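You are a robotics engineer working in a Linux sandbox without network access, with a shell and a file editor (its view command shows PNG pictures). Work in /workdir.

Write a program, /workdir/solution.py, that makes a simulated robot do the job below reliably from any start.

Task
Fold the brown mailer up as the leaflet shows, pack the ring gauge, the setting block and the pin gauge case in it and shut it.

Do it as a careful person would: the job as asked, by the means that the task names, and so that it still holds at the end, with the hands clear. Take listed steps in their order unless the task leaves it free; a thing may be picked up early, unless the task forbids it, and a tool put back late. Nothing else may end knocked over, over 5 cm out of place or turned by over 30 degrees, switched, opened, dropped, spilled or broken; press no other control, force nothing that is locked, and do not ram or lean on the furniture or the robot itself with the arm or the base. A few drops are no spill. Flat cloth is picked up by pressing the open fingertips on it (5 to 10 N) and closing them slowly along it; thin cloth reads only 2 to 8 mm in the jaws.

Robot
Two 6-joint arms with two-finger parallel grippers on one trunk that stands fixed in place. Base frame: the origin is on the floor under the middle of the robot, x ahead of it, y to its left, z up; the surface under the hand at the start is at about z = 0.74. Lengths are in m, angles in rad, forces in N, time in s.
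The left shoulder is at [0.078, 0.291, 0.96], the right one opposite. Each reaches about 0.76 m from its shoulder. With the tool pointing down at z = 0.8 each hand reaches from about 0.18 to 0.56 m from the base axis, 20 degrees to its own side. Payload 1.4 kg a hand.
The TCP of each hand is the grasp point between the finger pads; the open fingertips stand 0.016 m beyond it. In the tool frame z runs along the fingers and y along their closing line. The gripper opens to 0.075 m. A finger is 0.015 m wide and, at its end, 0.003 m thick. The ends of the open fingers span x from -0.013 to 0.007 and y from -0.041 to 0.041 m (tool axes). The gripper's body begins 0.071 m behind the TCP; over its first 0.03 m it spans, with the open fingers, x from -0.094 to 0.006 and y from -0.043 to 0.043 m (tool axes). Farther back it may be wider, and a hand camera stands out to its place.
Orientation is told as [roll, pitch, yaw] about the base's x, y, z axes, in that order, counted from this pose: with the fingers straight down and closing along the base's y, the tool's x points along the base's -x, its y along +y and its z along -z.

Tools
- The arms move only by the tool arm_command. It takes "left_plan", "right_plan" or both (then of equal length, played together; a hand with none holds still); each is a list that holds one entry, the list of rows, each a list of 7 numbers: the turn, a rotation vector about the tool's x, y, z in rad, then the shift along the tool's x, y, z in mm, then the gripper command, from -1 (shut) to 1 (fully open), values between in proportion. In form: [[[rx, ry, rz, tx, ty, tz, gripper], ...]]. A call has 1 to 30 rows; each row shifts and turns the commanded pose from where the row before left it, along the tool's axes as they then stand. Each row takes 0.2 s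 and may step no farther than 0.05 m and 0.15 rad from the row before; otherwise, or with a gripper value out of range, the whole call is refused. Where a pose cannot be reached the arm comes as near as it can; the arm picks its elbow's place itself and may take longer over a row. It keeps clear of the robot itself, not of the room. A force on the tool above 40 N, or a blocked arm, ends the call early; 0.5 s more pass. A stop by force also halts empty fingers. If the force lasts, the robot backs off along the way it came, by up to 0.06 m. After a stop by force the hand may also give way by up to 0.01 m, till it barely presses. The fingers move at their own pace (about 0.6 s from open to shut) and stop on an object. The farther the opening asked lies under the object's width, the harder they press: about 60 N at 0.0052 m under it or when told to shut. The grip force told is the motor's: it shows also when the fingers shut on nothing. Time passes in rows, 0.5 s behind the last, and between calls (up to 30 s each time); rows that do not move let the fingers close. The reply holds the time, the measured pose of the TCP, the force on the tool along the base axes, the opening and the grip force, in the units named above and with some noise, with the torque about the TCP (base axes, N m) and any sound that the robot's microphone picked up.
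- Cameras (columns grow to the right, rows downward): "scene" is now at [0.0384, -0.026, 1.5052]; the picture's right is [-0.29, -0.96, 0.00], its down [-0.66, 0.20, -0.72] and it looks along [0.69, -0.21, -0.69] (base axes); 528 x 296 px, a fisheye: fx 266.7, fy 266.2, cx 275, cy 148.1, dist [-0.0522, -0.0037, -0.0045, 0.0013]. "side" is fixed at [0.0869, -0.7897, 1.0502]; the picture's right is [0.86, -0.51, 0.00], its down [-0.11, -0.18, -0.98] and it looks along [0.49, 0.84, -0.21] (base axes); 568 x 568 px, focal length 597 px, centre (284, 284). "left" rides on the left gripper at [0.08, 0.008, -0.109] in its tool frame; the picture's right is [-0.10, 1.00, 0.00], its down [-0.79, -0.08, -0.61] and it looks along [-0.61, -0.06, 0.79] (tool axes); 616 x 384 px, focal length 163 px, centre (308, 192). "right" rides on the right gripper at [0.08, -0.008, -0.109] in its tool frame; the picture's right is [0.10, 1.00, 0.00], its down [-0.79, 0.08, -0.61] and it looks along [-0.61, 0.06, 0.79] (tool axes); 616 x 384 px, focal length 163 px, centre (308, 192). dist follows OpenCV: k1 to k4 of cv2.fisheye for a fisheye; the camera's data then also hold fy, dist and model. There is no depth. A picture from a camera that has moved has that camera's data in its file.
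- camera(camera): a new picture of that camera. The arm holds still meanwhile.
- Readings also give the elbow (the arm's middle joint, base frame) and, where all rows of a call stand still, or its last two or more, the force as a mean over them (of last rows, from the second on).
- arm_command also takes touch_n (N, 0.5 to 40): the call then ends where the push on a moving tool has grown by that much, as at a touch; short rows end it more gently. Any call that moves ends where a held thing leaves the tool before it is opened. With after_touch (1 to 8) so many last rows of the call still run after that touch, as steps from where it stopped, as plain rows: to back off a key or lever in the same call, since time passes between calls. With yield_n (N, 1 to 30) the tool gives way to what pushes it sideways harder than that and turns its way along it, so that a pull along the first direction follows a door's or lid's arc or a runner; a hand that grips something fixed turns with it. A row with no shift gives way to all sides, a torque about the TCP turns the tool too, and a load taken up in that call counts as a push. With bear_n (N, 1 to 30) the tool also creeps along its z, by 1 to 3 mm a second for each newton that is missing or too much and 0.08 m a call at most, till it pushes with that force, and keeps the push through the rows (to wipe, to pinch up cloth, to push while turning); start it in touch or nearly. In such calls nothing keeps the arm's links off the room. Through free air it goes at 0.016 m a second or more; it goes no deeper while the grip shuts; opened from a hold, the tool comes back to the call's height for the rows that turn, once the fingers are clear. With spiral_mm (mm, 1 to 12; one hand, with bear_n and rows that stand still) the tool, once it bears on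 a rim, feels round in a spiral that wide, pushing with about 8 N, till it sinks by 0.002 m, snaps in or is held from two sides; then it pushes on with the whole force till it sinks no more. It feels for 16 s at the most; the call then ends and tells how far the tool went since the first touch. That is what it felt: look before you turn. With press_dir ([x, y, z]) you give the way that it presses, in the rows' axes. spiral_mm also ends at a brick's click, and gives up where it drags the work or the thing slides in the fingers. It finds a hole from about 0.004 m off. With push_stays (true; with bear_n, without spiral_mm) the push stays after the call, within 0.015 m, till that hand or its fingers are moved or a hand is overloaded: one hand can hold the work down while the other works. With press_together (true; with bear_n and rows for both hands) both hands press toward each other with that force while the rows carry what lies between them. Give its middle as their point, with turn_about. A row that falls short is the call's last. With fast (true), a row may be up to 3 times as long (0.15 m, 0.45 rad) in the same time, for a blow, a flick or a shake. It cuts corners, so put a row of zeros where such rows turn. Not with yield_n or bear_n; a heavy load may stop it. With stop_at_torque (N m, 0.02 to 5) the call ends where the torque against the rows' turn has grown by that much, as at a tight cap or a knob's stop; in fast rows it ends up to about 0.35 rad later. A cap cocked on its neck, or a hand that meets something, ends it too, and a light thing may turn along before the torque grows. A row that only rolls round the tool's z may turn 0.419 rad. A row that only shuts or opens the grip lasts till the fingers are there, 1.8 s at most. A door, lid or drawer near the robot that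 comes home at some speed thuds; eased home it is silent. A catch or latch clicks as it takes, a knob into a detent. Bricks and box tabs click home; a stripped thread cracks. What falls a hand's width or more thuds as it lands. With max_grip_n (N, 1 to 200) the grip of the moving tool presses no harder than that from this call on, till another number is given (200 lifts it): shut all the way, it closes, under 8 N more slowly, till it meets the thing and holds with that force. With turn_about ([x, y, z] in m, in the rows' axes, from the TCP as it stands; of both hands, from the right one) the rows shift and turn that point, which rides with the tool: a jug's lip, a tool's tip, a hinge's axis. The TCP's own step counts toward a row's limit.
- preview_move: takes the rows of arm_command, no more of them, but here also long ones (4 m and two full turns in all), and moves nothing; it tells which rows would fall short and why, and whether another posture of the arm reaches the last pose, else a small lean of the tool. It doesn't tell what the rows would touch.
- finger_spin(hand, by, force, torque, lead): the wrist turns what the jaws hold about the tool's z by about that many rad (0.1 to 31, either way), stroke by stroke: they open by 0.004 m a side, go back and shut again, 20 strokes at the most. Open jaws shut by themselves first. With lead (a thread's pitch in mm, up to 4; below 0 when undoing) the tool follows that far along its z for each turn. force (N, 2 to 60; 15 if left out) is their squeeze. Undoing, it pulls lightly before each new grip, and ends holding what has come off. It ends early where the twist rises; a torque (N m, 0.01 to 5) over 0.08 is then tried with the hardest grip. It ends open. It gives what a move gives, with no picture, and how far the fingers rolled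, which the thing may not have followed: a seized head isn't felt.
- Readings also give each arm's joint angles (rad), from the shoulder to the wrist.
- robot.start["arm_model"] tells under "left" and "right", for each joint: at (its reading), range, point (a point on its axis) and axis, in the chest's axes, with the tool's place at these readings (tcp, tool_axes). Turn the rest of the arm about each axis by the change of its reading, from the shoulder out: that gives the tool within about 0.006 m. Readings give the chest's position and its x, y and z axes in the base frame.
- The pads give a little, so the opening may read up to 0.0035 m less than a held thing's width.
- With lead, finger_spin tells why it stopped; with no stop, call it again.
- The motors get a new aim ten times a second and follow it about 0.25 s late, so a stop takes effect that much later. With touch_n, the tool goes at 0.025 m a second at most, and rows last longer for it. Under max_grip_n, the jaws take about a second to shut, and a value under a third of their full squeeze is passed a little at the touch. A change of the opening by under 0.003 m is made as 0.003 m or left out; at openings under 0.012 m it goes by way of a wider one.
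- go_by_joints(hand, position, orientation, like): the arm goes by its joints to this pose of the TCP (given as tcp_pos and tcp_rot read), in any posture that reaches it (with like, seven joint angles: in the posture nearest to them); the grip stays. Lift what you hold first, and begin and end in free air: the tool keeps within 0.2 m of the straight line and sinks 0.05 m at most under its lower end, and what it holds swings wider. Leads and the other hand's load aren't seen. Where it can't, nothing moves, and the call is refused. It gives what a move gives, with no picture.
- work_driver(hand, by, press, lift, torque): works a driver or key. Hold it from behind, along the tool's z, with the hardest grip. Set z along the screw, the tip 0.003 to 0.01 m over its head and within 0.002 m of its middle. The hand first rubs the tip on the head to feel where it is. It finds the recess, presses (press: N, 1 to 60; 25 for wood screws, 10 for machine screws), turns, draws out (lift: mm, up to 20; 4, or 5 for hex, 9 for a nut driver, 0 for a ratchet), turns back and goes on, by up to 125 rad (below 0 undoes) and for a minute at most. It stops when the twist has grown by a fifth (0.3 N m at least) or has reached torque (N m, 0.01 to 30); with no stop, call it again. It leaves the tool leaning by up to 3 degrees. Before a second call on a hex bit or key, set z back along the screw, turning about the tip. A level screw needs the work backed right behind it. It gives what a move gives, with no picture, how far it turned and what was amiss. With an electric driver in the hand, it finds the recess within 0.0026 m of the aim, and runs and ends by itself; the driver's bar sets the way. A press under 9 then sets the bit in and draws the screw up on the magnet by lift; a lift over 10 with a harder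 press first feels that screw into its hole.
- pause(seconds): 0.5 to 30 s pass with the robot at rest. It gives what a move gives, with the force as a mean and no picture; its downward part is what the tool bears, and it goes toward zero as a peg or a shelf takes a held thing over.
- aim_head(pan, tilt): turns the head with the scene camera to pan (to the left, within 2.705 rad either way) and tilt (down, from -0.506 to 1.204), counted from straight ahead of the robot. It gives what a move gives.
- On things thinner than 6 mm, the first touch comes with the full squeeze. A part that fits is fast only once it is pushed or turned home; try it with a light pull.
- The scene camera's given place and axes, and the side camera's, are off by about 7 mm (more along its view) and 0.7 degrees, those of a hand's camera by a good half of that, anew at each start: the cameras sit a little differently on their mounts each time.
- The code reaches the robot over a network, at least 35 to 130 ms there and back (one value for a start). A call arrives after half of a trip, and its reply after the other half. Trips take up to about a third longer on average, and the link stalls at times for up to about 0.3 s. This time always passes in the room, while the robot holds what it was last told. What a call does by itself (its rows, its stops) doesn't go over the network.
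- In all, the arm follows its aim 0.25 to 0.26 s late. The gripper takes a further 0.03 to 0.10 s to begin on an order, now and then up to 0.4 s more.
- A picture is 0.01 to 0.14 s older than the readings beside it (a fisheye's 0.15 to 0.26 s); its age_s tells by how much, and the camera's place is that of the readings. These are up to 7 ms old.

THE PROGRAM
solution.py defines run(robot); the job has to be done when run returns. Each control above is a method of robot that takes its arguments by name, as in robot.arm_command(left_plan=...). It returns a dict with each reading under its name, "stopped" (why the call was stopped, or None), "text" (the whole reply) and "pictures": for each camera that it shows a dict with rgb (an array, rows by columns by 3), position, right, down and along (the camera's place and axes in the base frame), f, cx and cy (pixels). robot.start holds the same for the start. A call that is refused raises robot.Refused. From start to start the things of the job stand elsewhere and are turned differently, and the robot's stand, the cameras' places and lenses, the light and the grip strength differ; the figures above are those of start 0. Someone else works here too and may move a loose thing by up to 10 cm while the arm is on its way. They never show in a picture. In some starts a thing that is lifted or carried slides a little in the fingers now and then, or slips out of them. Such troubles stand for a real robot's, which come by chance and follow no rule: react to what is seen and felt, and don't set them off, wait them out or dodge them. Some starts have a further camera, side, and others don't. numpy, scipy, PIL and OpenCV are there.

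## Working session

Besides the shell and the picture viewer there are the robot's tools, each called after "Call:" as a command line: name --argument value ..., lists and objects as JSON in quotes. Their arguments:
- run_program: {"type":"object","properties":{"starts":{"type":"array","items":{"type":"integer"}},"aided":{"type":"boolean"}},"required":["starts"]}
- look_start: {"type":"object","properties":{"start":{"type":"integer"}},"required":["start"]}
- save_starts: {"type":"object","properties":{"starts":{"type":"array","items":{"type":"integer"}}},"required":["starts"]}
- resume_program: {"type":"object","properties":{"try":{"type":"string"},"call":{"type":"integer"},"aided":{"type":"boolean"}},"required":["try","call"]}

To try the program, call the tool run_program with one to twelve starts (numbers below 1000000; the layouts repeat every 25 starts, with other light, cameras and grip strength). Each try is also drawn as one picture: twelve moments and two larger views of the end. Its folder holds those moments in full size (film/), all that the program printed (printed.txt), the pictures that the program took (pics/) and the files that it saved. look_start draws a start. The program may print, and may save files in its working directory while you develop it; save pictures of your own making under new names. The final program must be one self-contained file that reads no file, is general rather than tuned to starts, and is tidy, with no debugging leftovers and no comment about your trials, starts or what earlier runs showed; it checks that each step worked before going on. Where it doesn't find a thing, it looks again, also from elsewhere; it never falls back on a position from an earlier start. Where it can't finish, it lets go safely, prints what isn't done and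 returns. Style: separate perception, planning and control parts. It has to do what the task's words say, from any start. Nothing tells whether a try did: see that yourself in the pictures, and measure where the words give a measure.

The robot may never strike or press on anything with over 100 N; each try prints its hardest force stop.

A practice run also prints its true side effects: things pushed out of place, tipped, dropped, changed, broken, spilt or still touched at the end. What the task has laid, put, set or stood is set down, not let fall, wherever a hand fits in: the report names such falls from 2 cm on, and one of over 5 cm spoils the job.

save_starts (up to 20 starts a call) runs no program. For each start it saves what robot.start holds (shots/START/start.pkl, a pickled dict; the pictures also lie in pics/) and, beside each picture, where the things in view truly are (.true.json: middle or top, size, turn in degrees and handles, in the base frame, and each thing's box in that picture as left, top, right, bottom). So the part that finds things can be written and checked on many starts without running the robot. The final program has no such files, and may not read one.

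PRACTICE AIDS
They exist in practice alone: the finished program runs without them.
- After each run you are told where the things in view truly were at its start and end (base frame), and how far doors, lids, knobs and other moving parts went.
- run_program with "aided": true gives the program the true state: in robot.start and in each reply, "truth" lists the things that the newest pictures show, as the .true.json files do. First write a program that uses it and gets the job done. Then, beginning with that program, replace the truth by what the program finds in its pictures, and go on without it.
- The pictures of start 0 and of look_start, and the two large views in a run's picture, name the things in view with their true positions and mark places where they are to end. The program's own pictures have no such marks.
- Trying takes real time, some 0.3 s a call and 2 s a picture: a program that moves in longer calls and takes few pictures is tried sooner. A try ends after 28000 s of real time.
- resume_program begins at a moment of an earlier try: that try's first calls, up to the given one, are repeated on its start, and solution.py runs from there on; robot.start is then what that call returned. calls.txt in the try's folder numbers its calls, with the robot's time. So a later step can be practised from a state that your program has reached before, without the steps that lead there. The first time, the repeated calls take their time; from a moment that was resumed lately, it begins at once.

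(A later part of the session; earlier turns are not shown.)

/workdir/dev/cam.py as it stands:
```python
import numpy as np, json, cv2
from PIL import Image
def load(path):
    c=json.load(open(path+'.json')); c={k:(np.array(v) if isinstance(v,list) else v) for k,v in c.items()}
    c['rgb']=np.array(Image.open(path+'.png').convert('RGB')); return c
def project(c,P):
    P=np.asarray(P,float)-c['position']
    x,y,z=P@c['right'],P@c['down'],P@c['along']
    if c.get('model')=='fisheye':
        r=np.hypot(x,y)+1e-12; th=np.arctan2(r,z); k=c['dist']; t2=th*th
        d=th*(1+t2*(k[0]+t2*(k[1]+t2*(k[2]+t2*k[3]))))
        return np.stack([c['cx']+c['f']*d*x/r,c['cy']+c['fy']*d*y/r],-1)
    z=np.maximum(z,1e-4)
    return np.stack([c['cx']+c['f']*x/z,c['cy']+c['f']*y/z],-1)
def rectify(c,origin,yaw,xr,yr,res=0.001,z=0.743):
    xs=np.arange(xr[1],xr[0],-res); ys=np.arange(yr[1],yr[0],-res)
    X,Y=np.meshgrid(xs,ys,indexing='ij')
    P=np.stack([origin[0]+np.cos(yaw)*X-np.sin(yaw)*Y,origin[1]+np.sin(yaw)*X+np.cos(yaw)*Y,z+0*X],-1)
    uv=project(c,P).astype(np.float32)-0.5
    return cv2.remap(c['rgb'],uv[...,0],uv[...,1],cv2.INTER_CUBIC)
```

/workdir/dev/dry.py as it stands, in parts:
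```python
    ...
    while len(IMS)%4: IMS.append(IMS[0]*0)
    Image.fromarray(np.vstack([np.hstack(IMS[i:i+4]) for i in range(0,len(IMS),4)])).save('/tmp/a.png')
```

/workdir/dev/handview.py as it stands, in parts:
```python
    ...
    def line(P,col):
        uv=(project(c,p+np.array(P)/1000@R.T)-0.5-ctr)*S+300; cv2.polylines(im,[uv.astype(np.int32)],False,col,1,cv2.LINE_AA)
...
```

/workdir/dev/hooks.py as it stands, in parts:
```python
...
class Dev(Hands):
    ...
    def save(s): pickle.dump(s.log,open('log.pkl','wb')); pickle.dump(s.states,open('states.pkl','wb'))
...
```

```bash
cd /workdir; ls runs | tail -12; cat runs/07[5-9]*/log.txt runs/08*/log.txt | grep -v pic | head
```

```text
075_start0
075_start1
075_start11
075_start13
075_start14
075_start17
075_start18
075_start19
075_start2
075_start24
075_start5
075_start7
        box (406 -30 22) z0 t0 
        box (306 0 -18) z0 t0 
        box (269 -123 9) z0 t0 
        box (347 -122 31) z0 t0 
        box (433 25 -6) z0 t0 
        box (283 -13 -24) z0 t0 
        box (253 26 -6) z0 t0 
        box (288 -125 -4) z0 t0 
   !! #1 ['the left forearm leant on something, up to 19 N']
   !! #4 ['the left forearm leant on something, up to 17 N']cat: 'runs/08*/log.txt': No such file or directory
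```

```bash
cd /workdir/dev; grep -l '!!' ../runs/075*/log.txt; cat > tabmap.py <<'E'
import pickle,glob,numpy as np,cv2
from cam import *
ims=[]
for k in [0,1,2,5,7,11,13,14,17,18,19,24]:
    L=pickle.load(open(f'../runs/075_start{k}/log.pkl','rb')); c=L[0]['pic']
    im=rectify(c,(0,0),0,(0.0,1.05),(-0.9,0.8),0.0036,0.741).copy()
    for x in (0.2,0.4,0.6,0.8): cv2.line(im,(0,int((1.05-x)/0.0036)),(600,int((1.05-x)/0.0036)),(255,255,0),1)
    for y in (-0.6,0,0.4,0.6): cv2.line(im,(int((0.8-y)/0.0036),0),(int((0.8-y)/0.0036),400),(255,255,0),1)
    cv2.putText(im,str(k),(5,20),0,0.7,(0,255,0),2); ims.append(im)
Image.fromarray(np.vstack([np.hstack(ims[i:i+4]) for i in range(0,12,4)])).save('/tmp/a.png')
E
python3 tabmap.py
```

```text
../runs/075_start19/log.txt
../runs/075_start5/log.txt
```

View /tmp/a.png

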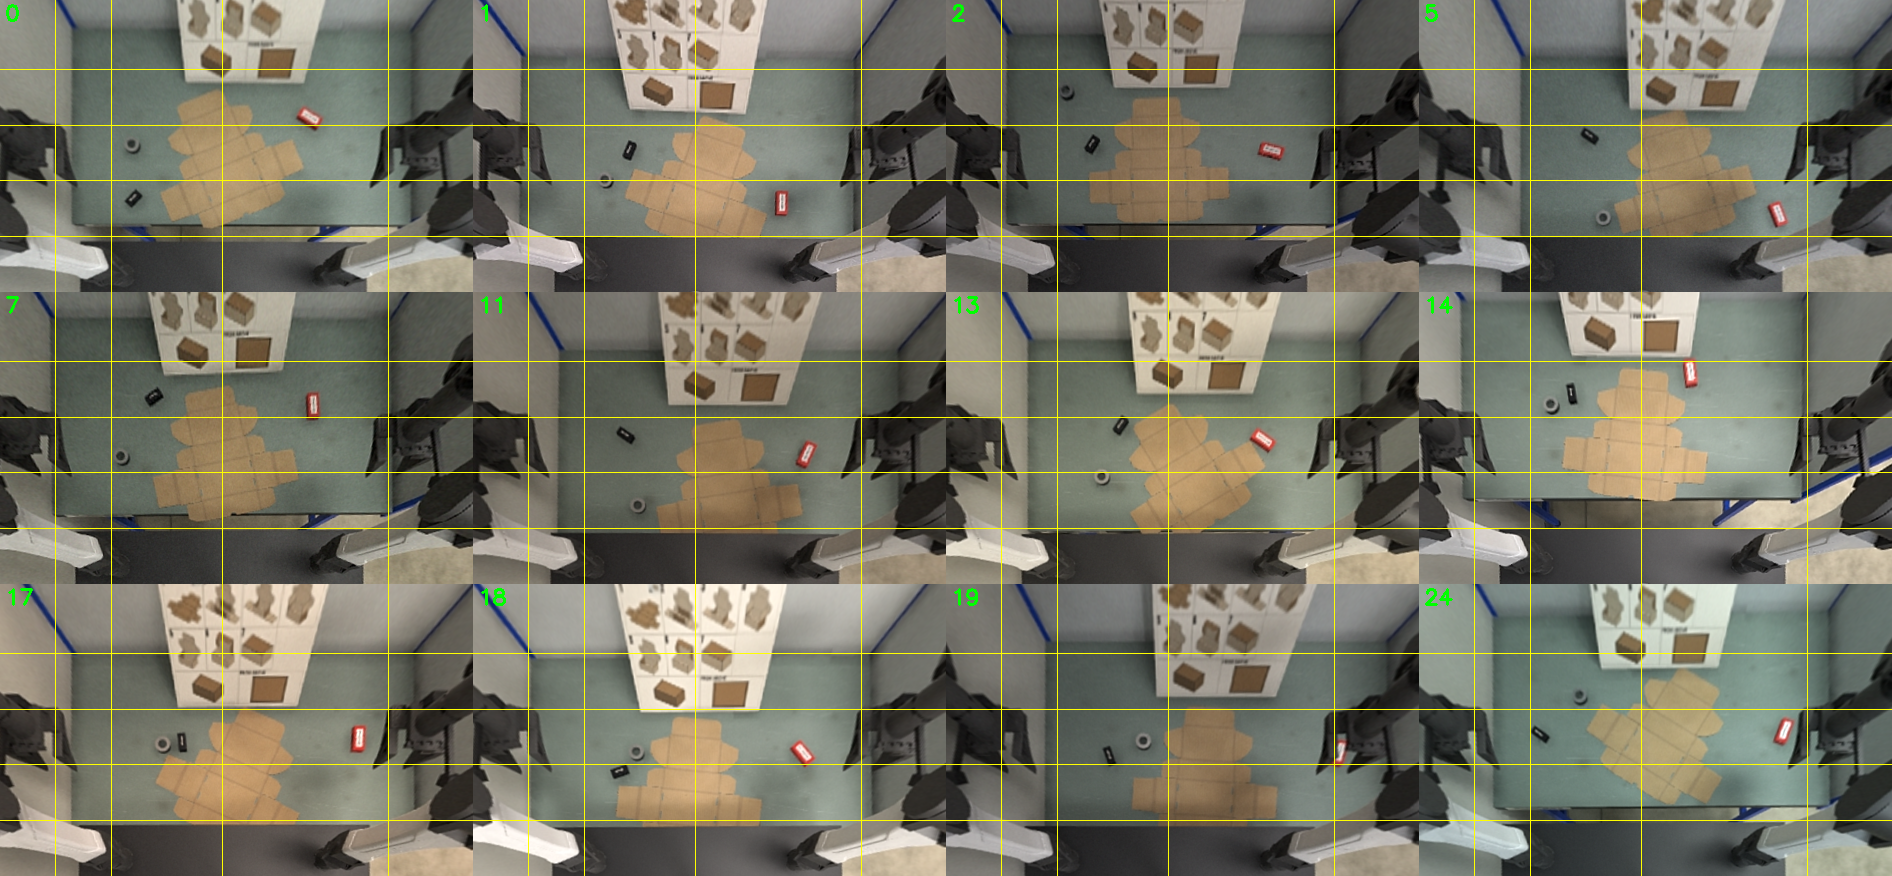

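```bash
cd /workdir; ls; ls src dev; wc -l src/* dev/*.py; cat dev/b.sh dev/l.sh
```

```text
dev
pics
runs
shots
solution.py
src
start0
dev:
b.sh
calfit.py
cam.py
ctl0.py
ctl1.py
dry.py
exp1.py
exp10.py
exp11.py
exp12.py
exp13.py
exp14.py
exp15.py
exp16.py
exp17.py
exp18.py
exp19.py
exp2.py
exp20.py
exp21.py
exp22.py
exp23.py
exp24.py
exp25.py
exp26.py
exp3.py
exp4.py
exp5.py
exp6.py
exp7.py
exp8.py
exp9.py
exp_cal.py
exp_ear.py
exp_flap.py
exp_walls.py
fit_005_start2.pkl
fit_005_start3.pkl
flatfit.py
geo.py
handview.py
hooks.py
kin.py
l.sh
last.sh
layouts.py
lib2.py
mean.npy
opt.py
probe.py
probe_an.py
reach.py
s2.py
s_.py
sheet.py
side.py
srch.py
stiff.py
stiff2.py
tabmap.py

src:
a_kin.py
d_control.py
   127 src/a_kin.py
   126 src/d_control.py
    37 dev/calfit.py
    20 dev/cam.py
    44 dev/ctl0.py
   112 dev/ctl1.py
    56 dev/dry.py
     9 dev/exp1.py
    18 dev/exp10.py
    20 dev/exp11.py
    32 dev/exp12.py
    33 dev/exp13.py
    12 dev/exp14.py
     9 dev/exp15.py
    11 dev/exp16.py
    11 dev/exp17.py
     8 dev/exp18.py
    11 dev/exp19.py
    50 dev/exp2.py
    41 dev/exp20.py
    12 dev/exp21.py
    31 dev/exp22.py
    73 dev/exp23.py
    49 dev/exp24.py
    48 dev/exp25.py
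    10 dev/exp26.py
    31 dev/exp3.py
    11 dev/exp4.py
    40 dev/exp5.py
    49 dev/exp6.py
    16 dev/exp7.py
    21 dev/exp8.py
    35 dev/exp9.py
    20 dev/exp_cal.py
    31 dev/exp_ear.py
    27 dev/exp_flap.py
    50 dev/exp_walls.py
    74 dev/flatfit.py
    87 dev/geo.py
    21 dev/handview.py
    70 dev/hooks.py
    27 dev/kin.py
    25 dev/layouts.py
    49 dev/lib2.py
    32 dev/opt.py
    26 dev/probe.py
    17 dev/probe_an.py
    18 dev/reach.py
    11 dev/s2.py
    14 dev/s_.py
    16 dev/sheet.py
     7 dev/side.py
    14 dev/srch.py
    18 dev/stiff.py
    22 dev/stiff2.py
    10 dev/tabmap.py
  1899 total
#!/bin/bash
cd /workdir; cat src/[a-e]_*.py dev/hooks.py dev/lib2.py dev/$1 > solution.py
#!/bin/bash
# compact log: only angles that changed
d=$(ls -d /workdir/runs/* | tail -${1:-1} | head -1); echo $d
python3 - $d/log.txt <<'PY'
import sys,re
last={}; out=''
for l in open(sys.argv[1]):
    l=l.rstrip()
    if l.startswith('        '):
        m=re.match(r'\s*(box \(.*?\) z-?\d+ t-?\d+)?(.*)',l); new=dict(x.split('=') for x in m.group(2).split()); new['box']=m.group(1) or last.get('box')
        ch=[(v or '') if k=='box' else k+'='+v for k,v in new.items() if last.get(k)!=v]; last.update(new)
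        if ch: out+='   >> '+' '.join(ch)
    else: out+='\n'+l[:230]
print(out)
PY
tail -3 $d/printed.txt
```

```bash
cd /workdir; cat src/a_kin.py src/d_control.py
```

```text
"""Folds the brown mailer, packs the three gauges into it and shuts it.

Lengths are in mm and angles in degrees unless a name says otherwise. The "table frame" is the base frame
lowered to the table top. The "box frame" lies under the middle of the mailer's base, x toward the lid.
"""
import re
from collections import namedtuple

import cv2
import numpy as np
from scipy.ndimage import map_coordinates
from scipy.optimize import least_squares
from scipy.spatial.transform import Rotation

TABLE_Z = 0.74
SIDE = {'left': 1, 'right': -1}
OTHER = {'left': 'right', 'right': 'left'}


class Trouble(Exception):
    """A step did not work."""


# ----------------------------------------------------------------------------------------------------------------
# Geometry of the robot
# ----------------------------------------------------------------------------------------------------------------

def vec(*values):
    return np.array(values, float)


def turn(axis, degrees):
    """Rotation matrix about a coordinate axis (0, 1 or 2)."""
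    c, s = np.cos(np.radians(degrees)), np.sin(np.radians(degrees))
    i, j = (axis + 1) % 3, (axis + 2) % 3
    matrix = np.eye(3)
    matrix[i, i], matrix[i, j], matrix[j, i], matrix[j, j] = c, -s, s, c
    return matrix


def sin(degrees):
    return np.sin(np.radians(degrees))


def cos(degrees):
    return np.cos(np.radians(degrees))


def atan2(y, x):
    return np.degrees(np.arctan2(y, x))


def to_table(point_m):
    return (np.array(point_m, float) - [0, 0, TABLE_Z]) * 1000


class Frame(namedtuple('Frame', 'p R')):
    """A position with its axes."""

    def point(self, local):
        return np.asarray(local) @ self.R.T + self.p

    def local(self, point):
        return (np.asarray(point) - self.p) @ self.R

    def then(self, inner):
        return Frame(self.point(inner.p), self.R @ inner.R)

    def inverse(self):
        return Frame(-self.p @ self.R, self.R.T)


def flat_frame(x, y, yaw):
    return Frame(vec(x, y, 0), turn(2, yaw))


TOOL_DOWN = np.diag([-1.0, 1.0, -1.0])
FINGERTIP = vec(0, 0, 16)
SHOULDER_LINK, UPPER_ARM, FOREARM, WRIST_LINK, FOREARM_BEND = 20.0, 264.0, 252.24, 74.0, 13.76
WRIST_TO_TCP = vec(44, 0, 166.3)
JOINT_LOW = vec(-148, -88, 2, -88, 2, -118)
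JOINT_HIGH = vec(173, 118, 175, 88, 178, 118)


def shoulder(hand):
    return vec(60, 300 * SIDE[hand], 220)


def forward(hand, q):
    """The TCP's frame for six joint angles."""
    s, pitch, fore = SIDE[hand], q[1] + q[2] + q[3], q[1] + q[2] - FOREARM_BEND
    swing = turn(2, -s * q[0])
    out = SHOULDER_LINK + UPPER_ARM * sin(q[1]) + FOREARM * sin(fore) + WRIST_LINK * sin(pitch)
    up = UPPER_ARM * cos(q[1]) + FOREARM * cos(fore) + WRIST_LINK * cos(pitch)
    axes = swing @ turn(1, pitch) @ turn(0, -s * (q[4] - 90)) @ turn(2, -s * q[5])
    return Frame(shoulder(hand) + swing @ [out, 0, up] + axes @ WRIST_TO_TCP, axes)


def inverse(hand, tcp):
    """The joint angles for a TCP frame, and how far they are from the nearest limit (negative: out of reach)."""
    s, wrist = SIDE[hand], tcp.p - tcp.R @ WRIST_TO_TCP - shoulder(hand)
    swing = atan2(wrist[1], wrist[0])
    axes = turn(2, -swing) @ tcp.R
    pitch = atan2(axes[0, 2], axes[2, 2]) % 360
    out = np.hypot(wrist[0], wrist[1]) - SHOULDER_LINK - WRIST_LINK * sin(pitch)
    up = wrist[2] - WRIST_LINK * cos(pitch)
    reach = np.hypot(out, up)
    elbow = np.degrees(np.arccos(np.clip((reach ** 2 - UPPER_ARM ** 2 - FOREARM ** 2) / (2 * UPPER_ARM * FOREARM), -1, 1)))
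    lift = atan2(out, up) - atan2(FOREARM * sin(elbow), UPPER_ARM + FOREARM * cos(elbow))
    bend = np.degrees(np.arcsin(np.clip(-axes[1, 2], -1, 1)))
    q = vec(-s * swing, lift, elbow + FOREARM_BEND, pitch - lift - elbow - FOREARM_BEND, 90 - s * bend,
            -s * atan2(axes[1, 0], axes[1, 1]))
    return q, min((q - JOINT_LOW).min(), (JOINT_HIGH - q).min(), (UPPER_ARM + FOREARM - reach) / 2)


def read_tcp(reply, hand):
    axes = Rotation.from_euler('xyz', reply[hand + '_tcp_rot']).as_matrix() @ TOOL_DOWN
    return Frame(to_table(reply[hand + '_tcp_pos']), axes)


def attitude(hand, camera=180, out=0, back=0):
    """Tool axes. camera: where the hand's camera stands (180 toward the robot, 90 toward the hand's own side);
    out and back: how far the hand leans to its own side and toward the robot."""
    s = SIDE[hand]
    return turn(0, -s * out) @ turn(1, -back) @ turn(2, s * (camera - 180)) @ TOOL_DOWN


# ----------------------------------------------------------------------------------------------------------------
# Control
# ----------------------------------------------------------------------------------------------------------------

JOINT_FRICTION = vec(0.3, 0.95, 0.75, 0.75, 0.6, 0.45)      # degrees that a joint trails its command
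JOINT_STIFFNESS = vec(76, 76, 76, 11, 11.5, 10)             # N m per rad
OPEN = 75.0

# A waypoint: the point between the fingertips, the tool's axes, the opening and the force to press with.
Way = namedtuple('Way', 'tip R width force', defaults=(0.0, (0, 0, 0)))


def blend(a, b, part):
    spin = Rotation.from_matrix(a.R.T @ b.R).as_rotvec()
    return Way(a.tip + (b.tip - a.tip) * part, a.R @ Rotation.from_rotvec(spin * part).as_matrix(),
               a.width + (b.width - a.width) * part, a.force + (b.force - a.force) * part)


def way_in(frame, way):
    """A waypoint given in a frame, told in that frame's parent."""
    return Way(frame.point(way.tip), frame.R @ way.R, float(way.width), frame.R @ np.array(way.force, float))


class Arm:
    """Turns the true poses wanted of one hand into rows for its soft, slightly misread joints."""

    def __init__(self, hand, reply):
        self.hand = hand
        self.offsets = np.zeros(6)
        self.contact = FINGERTIP
        self.restart(reply, 1000 * reply[hand + '_width'])

    def true_tcp(self, reply):
        return forward(self.hand, inverse(self.hand, read_tcp(reply, self.hand))[0] + self.offsets)

    def restart(self, reply, width):
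        tcp = self.true_tcp(reply)
        self.command = read_tcp(reply, self.hand)
        self.aim = Way(tcp.point(FINGERTIP), tcp.R, width, np.zeros(3))
        self.lead = np.zeros(6)

    def joints(self, way):
        return inverse(self.hand, Frame(way.tip - way.R @ FINGERTIP, way.R))

    def give(self, q, force):
        """How far the joints give under a force at the point of contact."""
        if not force.any():
            return np.zeros(6)
        tip = forward(self.hand, q).point(self.contact)
        levers = [(forward(self.hand, q + 0.01 * e).point(self.contact) - tip) / np.radians(0.01) for e in np.eye(6)]
        return np.degrees(np.array(levers) @ force / 1000 / JOINT_STIFFNESS)

    def row(self, way):
        q = self.joints(way)[0]
        self.lead = np.clip(self.lead + 2 * (q - self.joints(self.aim)[0]), -JOINT_FRICTION, JOINT_FRICTION)
        command = forward(self.hand, q - self.offsets + self.lead + self.give(q, way.force))
        step = self.command.inverse().then(command)
        self.command, self.aim = command, way
        grip = np.clip(2 * way.width / OPEN - 1, -1, 1)
        return [float(v) for v in (*Rotation.from_matrix(step.R).as_rotvec(), *step.p, grip)]


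class Hands:
    """Moves both hands along waypoints given in the box frame."""

    def __init__(self, robot):
        self.robot = robot
        self.reply = robot.start
        self.arms = {hand: Arm(hand, self.reply) for hand in SIDE}
        self.frame = flat_frame(0, 0, 0)
        self.carrying = False

    def aim(self, hand):
        return way_in(self.frame.inverse(), self.arms[hand].aim)

    def tip(self, hand):
        return self.frame.local(self.arms[hand].true_tcp(self.reply).point(FINGERTIP))

    def force(self, hand):
        return np.array(self.reply[hand + '_wrist_force']) @ self.frame.R

    def width(self, hand):
        return 1000 * self.reply[hand + '_width']

    def sample(self, goals, step):
        """Splits a list of goals, each with a waypoint for every moving hand, into steps of one row."""
        last = {hand: self.arms[hand].aim for hand in goals[0]}
        path = []
        for goal in goals:
            count = 1
            for hand in goal:
                a, b = last[hand], goal[hand]
                spin = np.degrees(Rotation.from_matrix(a.R.T @ b.R).magnitude())
                count = max(count, np.linalg.norm(b.tip - a.tip) / step, spin / min(6, 2 + step / 4),
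                            np.linalg.norm(b.force - a.force) / 3, abs(b.width - a.width) / step / 2)
            count = int(np.ceil(count - 1e-6))
            path += [{hand: blend(last[hand], goal[hand], (i + 1) / count) for hand in goal} for i in range(count)]
            last = goal
        return path

    def move(self, step=30, options=None, **ways):
        """Passes the waypoints of one or both hands together, at most step mm a row."""
        goals = [{hand: way_in(self.frame, way[min(k, len(way) - 1)]) for hand, way in ways.items()}
                 for k in range(max(map(len, ways.values())))]
        path = self.sample(goals, step)
        while path:
            aims = {hand: arm.aim for hand, arm in self.arms.items() if hand not in ways}
            done = self.play(path[:30], options or {})
            for hand, aim in aims.items():
                if aim.force.any() and not self.arms[hand].aim.force.any():
                    self.play(self.sample([{hand: aim}], 10), {})
            path = path[done:] and self.sample(path[done:], step)

    def play(self, path, options):
        """Makes one call and tells how many of its rows are done. A stop slackens both arms."""
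        plans = {hand + '_plan': [[self.arms[hand].row(point[hand]) for point in path]] for hand in path[0]}
        self.reply = self.robot.arm_command(**plans, **options)
        stopped = self.reply['stopped'] or ('out of reach' if 'out of reach' in self.reply['text'] else '')
        if not stopped:
            return len(path)
        for arm in self.arms.values():
            arm.restart(self.reply, arm.aim.width)
        row = re.search(r'row (\d+)', stopped)
        if row and 'left the tool' in stopped and not self.carrying:
            return max(int(row.group(1)) - 1, 1)
        raise Trouble('a move fell short: ' + stopped)
```

```bash
cd /workdir/dev; cat hooks.py lib2.py
```

```text
# ---- development hooks (never part of the final program) ----
import pickle, glob, os, sys
LOG=sys.stdout if os.environ.get('DRY') else open('log.txt','w')
def say(*a): print(*a,file=LOG,flush=True)
SHORT={'front wall':'F','back wall':'B','lid':'Lid','tuck flap':'T'}
for _s in ['left','right']:
    for _n,_k in [('front ear','fe'),('back ear','be'),('outer wall','o'),('wall top','t'),('inner wall','i'),('lid wing','w')]: SHORT[_s+' '+_n]=_s[0].upper()+_k
def things(tr): return tr['things'] if isinstance(tr,dict) else tr
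def ints(v): return '('+' '.join('%.0f'%(x+0.0) for x in np.round(v)+0.0)+')'
class Dev(Hands):
    quiet=False; guard=0
    def __init__(s,robot):
        super().__init__(robot); s.log=[]; s.states=[]; s.n=0; s.ang={}; s.box=None; s.st=None; s.tag=''; s.extra={}; s.items={}
        s.see(s.reply); s.resumed=False
        if s.reply['time']>0:
            q=s.q(); best=None
            for f in sorted(glob.glob('/workdir/runs/*/states.pkl'))[::-1]:
                for st in pickle.load(open(f,'rb')):
                    if 'arms' in st and abs(st['time']-s.reply['time'])<0.06 and np.abs(st['q']-q).max()<0.01: best=st
                if best: break
            if best:
                for h,(o,c,a,l) in best['arms'].items(): A=s.arms[h]; A.offsets,A.command,A.aim,A.lead=o,Frame(*c),Way(*a),l
                s.frame=Frame(*best['frame']); s.ang={**best['ang'],**s.ang}; s.extra=best['extra']; s.n=best['n']; s.resumed=True; say('restored',f,s.n)
            else: say('NOT restored')
    def q(s): return np.r_[s.reply['left_joint angles'],s.reply['right_joint angles']]
    def see(s,r):
        tr=r.get('truth')
        if not tr: return
        T={t['name']:t for t in things(tr)}; s.T=T
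        for n,k in SHORT.items():
            if 'brown mailer '+n in T: s.ang[k]=T['brown mailer '+n]['now']
        seen={k for n,k in SHORT.items() if 'brown mailer '+n in T}
        s.items.update({n:T[n] for n in ('ring gauge','setting block','pin gauge case') if n in T})
        m=T.get('brown mailer'); out=''
        if m:
            s.box=(m['centre'][0]*1000,m['centre'][1]*1000,(m['yaw']+180)%180-90); out='box %s z%.0f t%.0f '%(ints(s.box),m['centre'][2]*1000-741,m['tilt'])
        out+=' '.join('%s=%.0f'%(k,v) for k,v in s.ang.items() if abs(v)>0.6 and k in seen)
        if out!=s.st and not s.quiet: say('       ',out); s.st=out
    def keep(s):
        s.states.append(dict(ft={h:np.r_[s.reply[h+'_wrist_force'],s.reply[h+'_ft_torque']] for h in SIDE},tcp={h:tuple(read_tcp(s.reply,h)) for h in SIDE},tag=s.tag,time=s.reply['time'],q=s.q(),n=s.n,frame=tuple(s.frame),ang=dict(s.ang),extra=pickle.loads(pickle.dumps(s.extra)),arms={h:(A.offsets.copy(),tuple(A.command),tuple(A.aim),A.lead) for h,A in s.arms.items()}))
    def play(s,path,options):
        try: done=super().play(path,options)
        finally:
            s.n+=1; r=s.reply
            if not s.quiet: say('#%d %.0fs %s'%(s.n,r['time'],s.tag),*['| %s %s err%s F%s w%.1f'%(h[0],ints(s.aim(h).tip),ints(s.tip(h)-s.aim(h).tip),ints(s.force(h)),s.width(h)) for h in path[0]])
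            odd=[l for l in r['text'].split('\n') if not l.startswith(('time','left_','right_','chest','head pan','left joints','right joints','truth'))]
            if odd or r['stopped']: say('   !! #%d'%s.n,[o[:110] for o in odd])
            s.see(r); s.keep()
        if s.guard and s.box and np.hypot(s.box[0]-s.frame.p[0],s.box[1]-s.frame.p[1])>s.guard: s.guard=0; raise Trouble('box moved')
        return done
    def snap(s,*cams):
        for cam in cams:
            r=s.robot.camera(camera=cam); s.n+=1; say('#%d pic'%s.n,cam); s.see(r)
            s.log.append(dict(kind='pic',n=s.n,cam=cam,pic=r['pictures'][cam],truth=r.get('truth'),ang=dict(s.ang),box=s.box,tag=s.tag,frame=tuple(s.frame),offsets={h:A.offsets.copy() for h,A in s.arms.items()},reply={k:v for k,v in s.reply.items() if k!='pictures'}))
    def wait(s,t): s.reply=s.robot.pause(seconds=t); s.n+=1; s.see(s.reply); s.keep()
    def head(s,pan,tilt):
        s.reply=s.robot.aim_head(pan=pan,tilt=tilt); s.n+=1; s.keep()
    def reframe(s):
        if s.box: s.frame=flat_frame(*s.box)
    def expect(s,**k): pass
    def draw(s): pass
    def save(s): pickle.dump(s.log,open('log.pkl','wb')); pickle.dump(s.states,open('states.pkl','wb'))
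OFF2={'left':vec(0.4,1.0,-1.6,1.9,2.3,-0.9),'right':vec(1.,-0.5,1.1,-2.1,1.7,0.7)}
def run(robot):
    c=(Dry if os.environ.get('DRY') else Dev)(robot)
    if not c.resumed:
        for h,A in c.arms.items(): A.offsets=OFF2[h]; A.restart(c.reply,75)
    try: experiment(c)
    except Trouble as e: say('TROUBLE',e); c.snap('left','right','side')
    finally: c.save()
def W(h,x,y,z,cam=180,out=0,back=0,w=0,F=(0,0,0)):
    s=SIDE[h]; return Way(vec(x,s*y,z),attitude(h,cam,out,back),w,vec(F[0],s*F[1],F[2]))
def drag(c,goal,x=0,y=130,out=10):
    c.tag='drag'
    c.move(**{h:[W(h,x,y,60,160,out),W(h,x,y,8,160,out)] for h in SIDE})
    way={h:W(h,x,y,3,160,out,F=(0,0,-4)) for h in SIDE}
    c.move(10,**{h:[way[h]] for h in SIDE})
    t0={h:c.tip(h) for h in SIDE}; old=c.frame; c.frame=goal; c.move(6,**{h:[way[h]] for h in SIDE})
    for k in range(3):
        miss={h:(t0[h]-c.tip(h))*[1,1,0] for h in SIDE}
        if max(np.linalg.norm(m) for m in miss.values())<3: break
        way={h:way[h]._replace(tip=way[h].tip+miss[h]) for h in SIDE}; c.move(4,**{h:[way[h]] for h in SIDE})
    c.move(10,**{h:[W(h,x,y,3,160,out,F=(0,0,-4)),W(h,x,y,8,160,out),W(h,x,y,50,160,out)] for h in SIDE})
    c.reframe()
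def arcx(h,hinge,u,y,th,r,cam,out,back,Ft=0,Fr=0,w=0,dz=0):
    n=vec(-u*sin(th),0,cos(th)); e=vec(u*cos(th),0,sin(th)); p=vec(hinge,y,1.4+dz)+r*e-np.interp(th,[0,60,120,180],[1.4,4,3,1.4])*n
    return W(h,*p,cam,out,back,w,n*Ft-e*Fr)
def I(t,*tab): return np.interp(t,tab[0::2],tab[1::2])
def low(way):
    R=way.R; return way._replace(tip=way.tip+[0,0,7*abs(R[2,0])+(way.width/2+3)*abs(R[2,1])])
def hold(c,h,x,y,cam,out,back=0,N=12,via=[],Fc=(0,0),w=0,z=45):
    c.move(**{h:via+[W(h,x,y,z,cam,out,back,w),low(W(h,x,y,8,cam,out,back,w))]})
    c.move(10,**{h:[low(W(h,x,y,3,cam,out,back,w,F=(0,0,-N))),low(W(h,x,y,3,cam,out,back,w,F=(*Fc,-N)))]})
def unhold(c,h,up=(0,0,50)):
    a=c.aim(h); c.move(15,**{h:[a._replace(force=vec(0,0,0)),a._replace(force=vec(0,0,0),tip=a.tip+[0,0,8]),a._replace(force=vec(0,0,0),tip=a.tip+up)]})
def lift_edge(c,K,x,hy,L,back,name,top=55,Fr=8,lean=7,w=70,gap=8,Ft=2.5,Fz=6,follow=0.3,cam=180):
    def P(th,r=L,Fz=0,Fr=0,Ft=0,dz=0):
        ln=lean+follow*th; e=vec(0,cos(th),sin(th)); n=vec(0,-sin(th),cos(th))
        p=vec(x,hy,dz+7*abs(sin(back)))+r*e+vec(0,-cos(ln),sin(ln))*w/2
        return W(K,*p,cam,ln,back,w,n*Ft-e*Fr-vec(0,0,Fz))
    c.move(**{K:[P(0,L+gap,dz=60),P(0,L+gap,dz=8)]})
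    c.move(5,**{K:[P(0,L+gap),P(0,L+gap,Fz*0.7)]+[P(0,L+gap*(1-k),Fz*(0.7+0.3*k),Fr*k) for k in np.linspace(0,1,9)[1:]]+[P(0,L,Fz,Fr)]*2}); c.draw()
    t0=0
    for t1 in (30,top):
        c.expect(**{name:t1}); c.move(8,**{K:([P(0,L,Fz/2,Fr),P(0,L,0,Fr)] if t0==0 else [])+[P(t,L,0,I(t,20,Fr,50,Fr*0.7),I(t,0,0,14,Ft)) for t in np.arange(t0+5,t1+1,5)]}); t0=t1
        if (c.tip(K)-c.aim(K).tip)[1]*SIDE[K]<-22: say('   SLIP'); a=c.aim(K); c.move(**{K:[a._replace(tip=a.tip+[0,0,30],force=vec(0,0,0))]}); return False
    c.draw(); c.expect(**{name:0.56*(top-14)})
    c.move(8,**{K:[P(top*0.7,L,0,Fr*0.5,1),P(top*0.45,L,0,1,0),P(top*0.45,L+10),P(top*0.45,L+10,dz=15),P(top*0.45,L+10,dz=50)]})
    return True
def follow(c,h,ways,step=8,most=22,gain=0.8):
    bias=np.zeros(3)
    for way in ways:
        c.move(step,**{h:[way._replace(tip=way.tip+bias)]})
        miss=way.tip-c.tip(h); bias=bias+gain*miss; bias*=min(1,most/max(np.linalg.norm(bias),1e-6))
    say('    follow miss',ints(miss),'bias',ints(bias))
def lean(c,K):
    R=c.frame.R.T@c.arms[K].true_tcp(c.reply).R; k=K[0].upper(); o,t,i=[c.ang.get(k+n,0) for n in 'oti']
    e=vec(103.3,1.4)+73*vec(cos(o),sin(o))+6.8*vec(cos(o+t),sin(o+t))+74*vec(cos(o+t+i),sin(o+t+i))
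    say('      lean %.1f out %.1f grip %.1f tab %.1f %.2f'%(atan2(R[0,2],-R[2,2]),atan2(-R[1,2]*SIDE[K],-R[2,2]),c.reply[K+'_grip_force'],*e))
```

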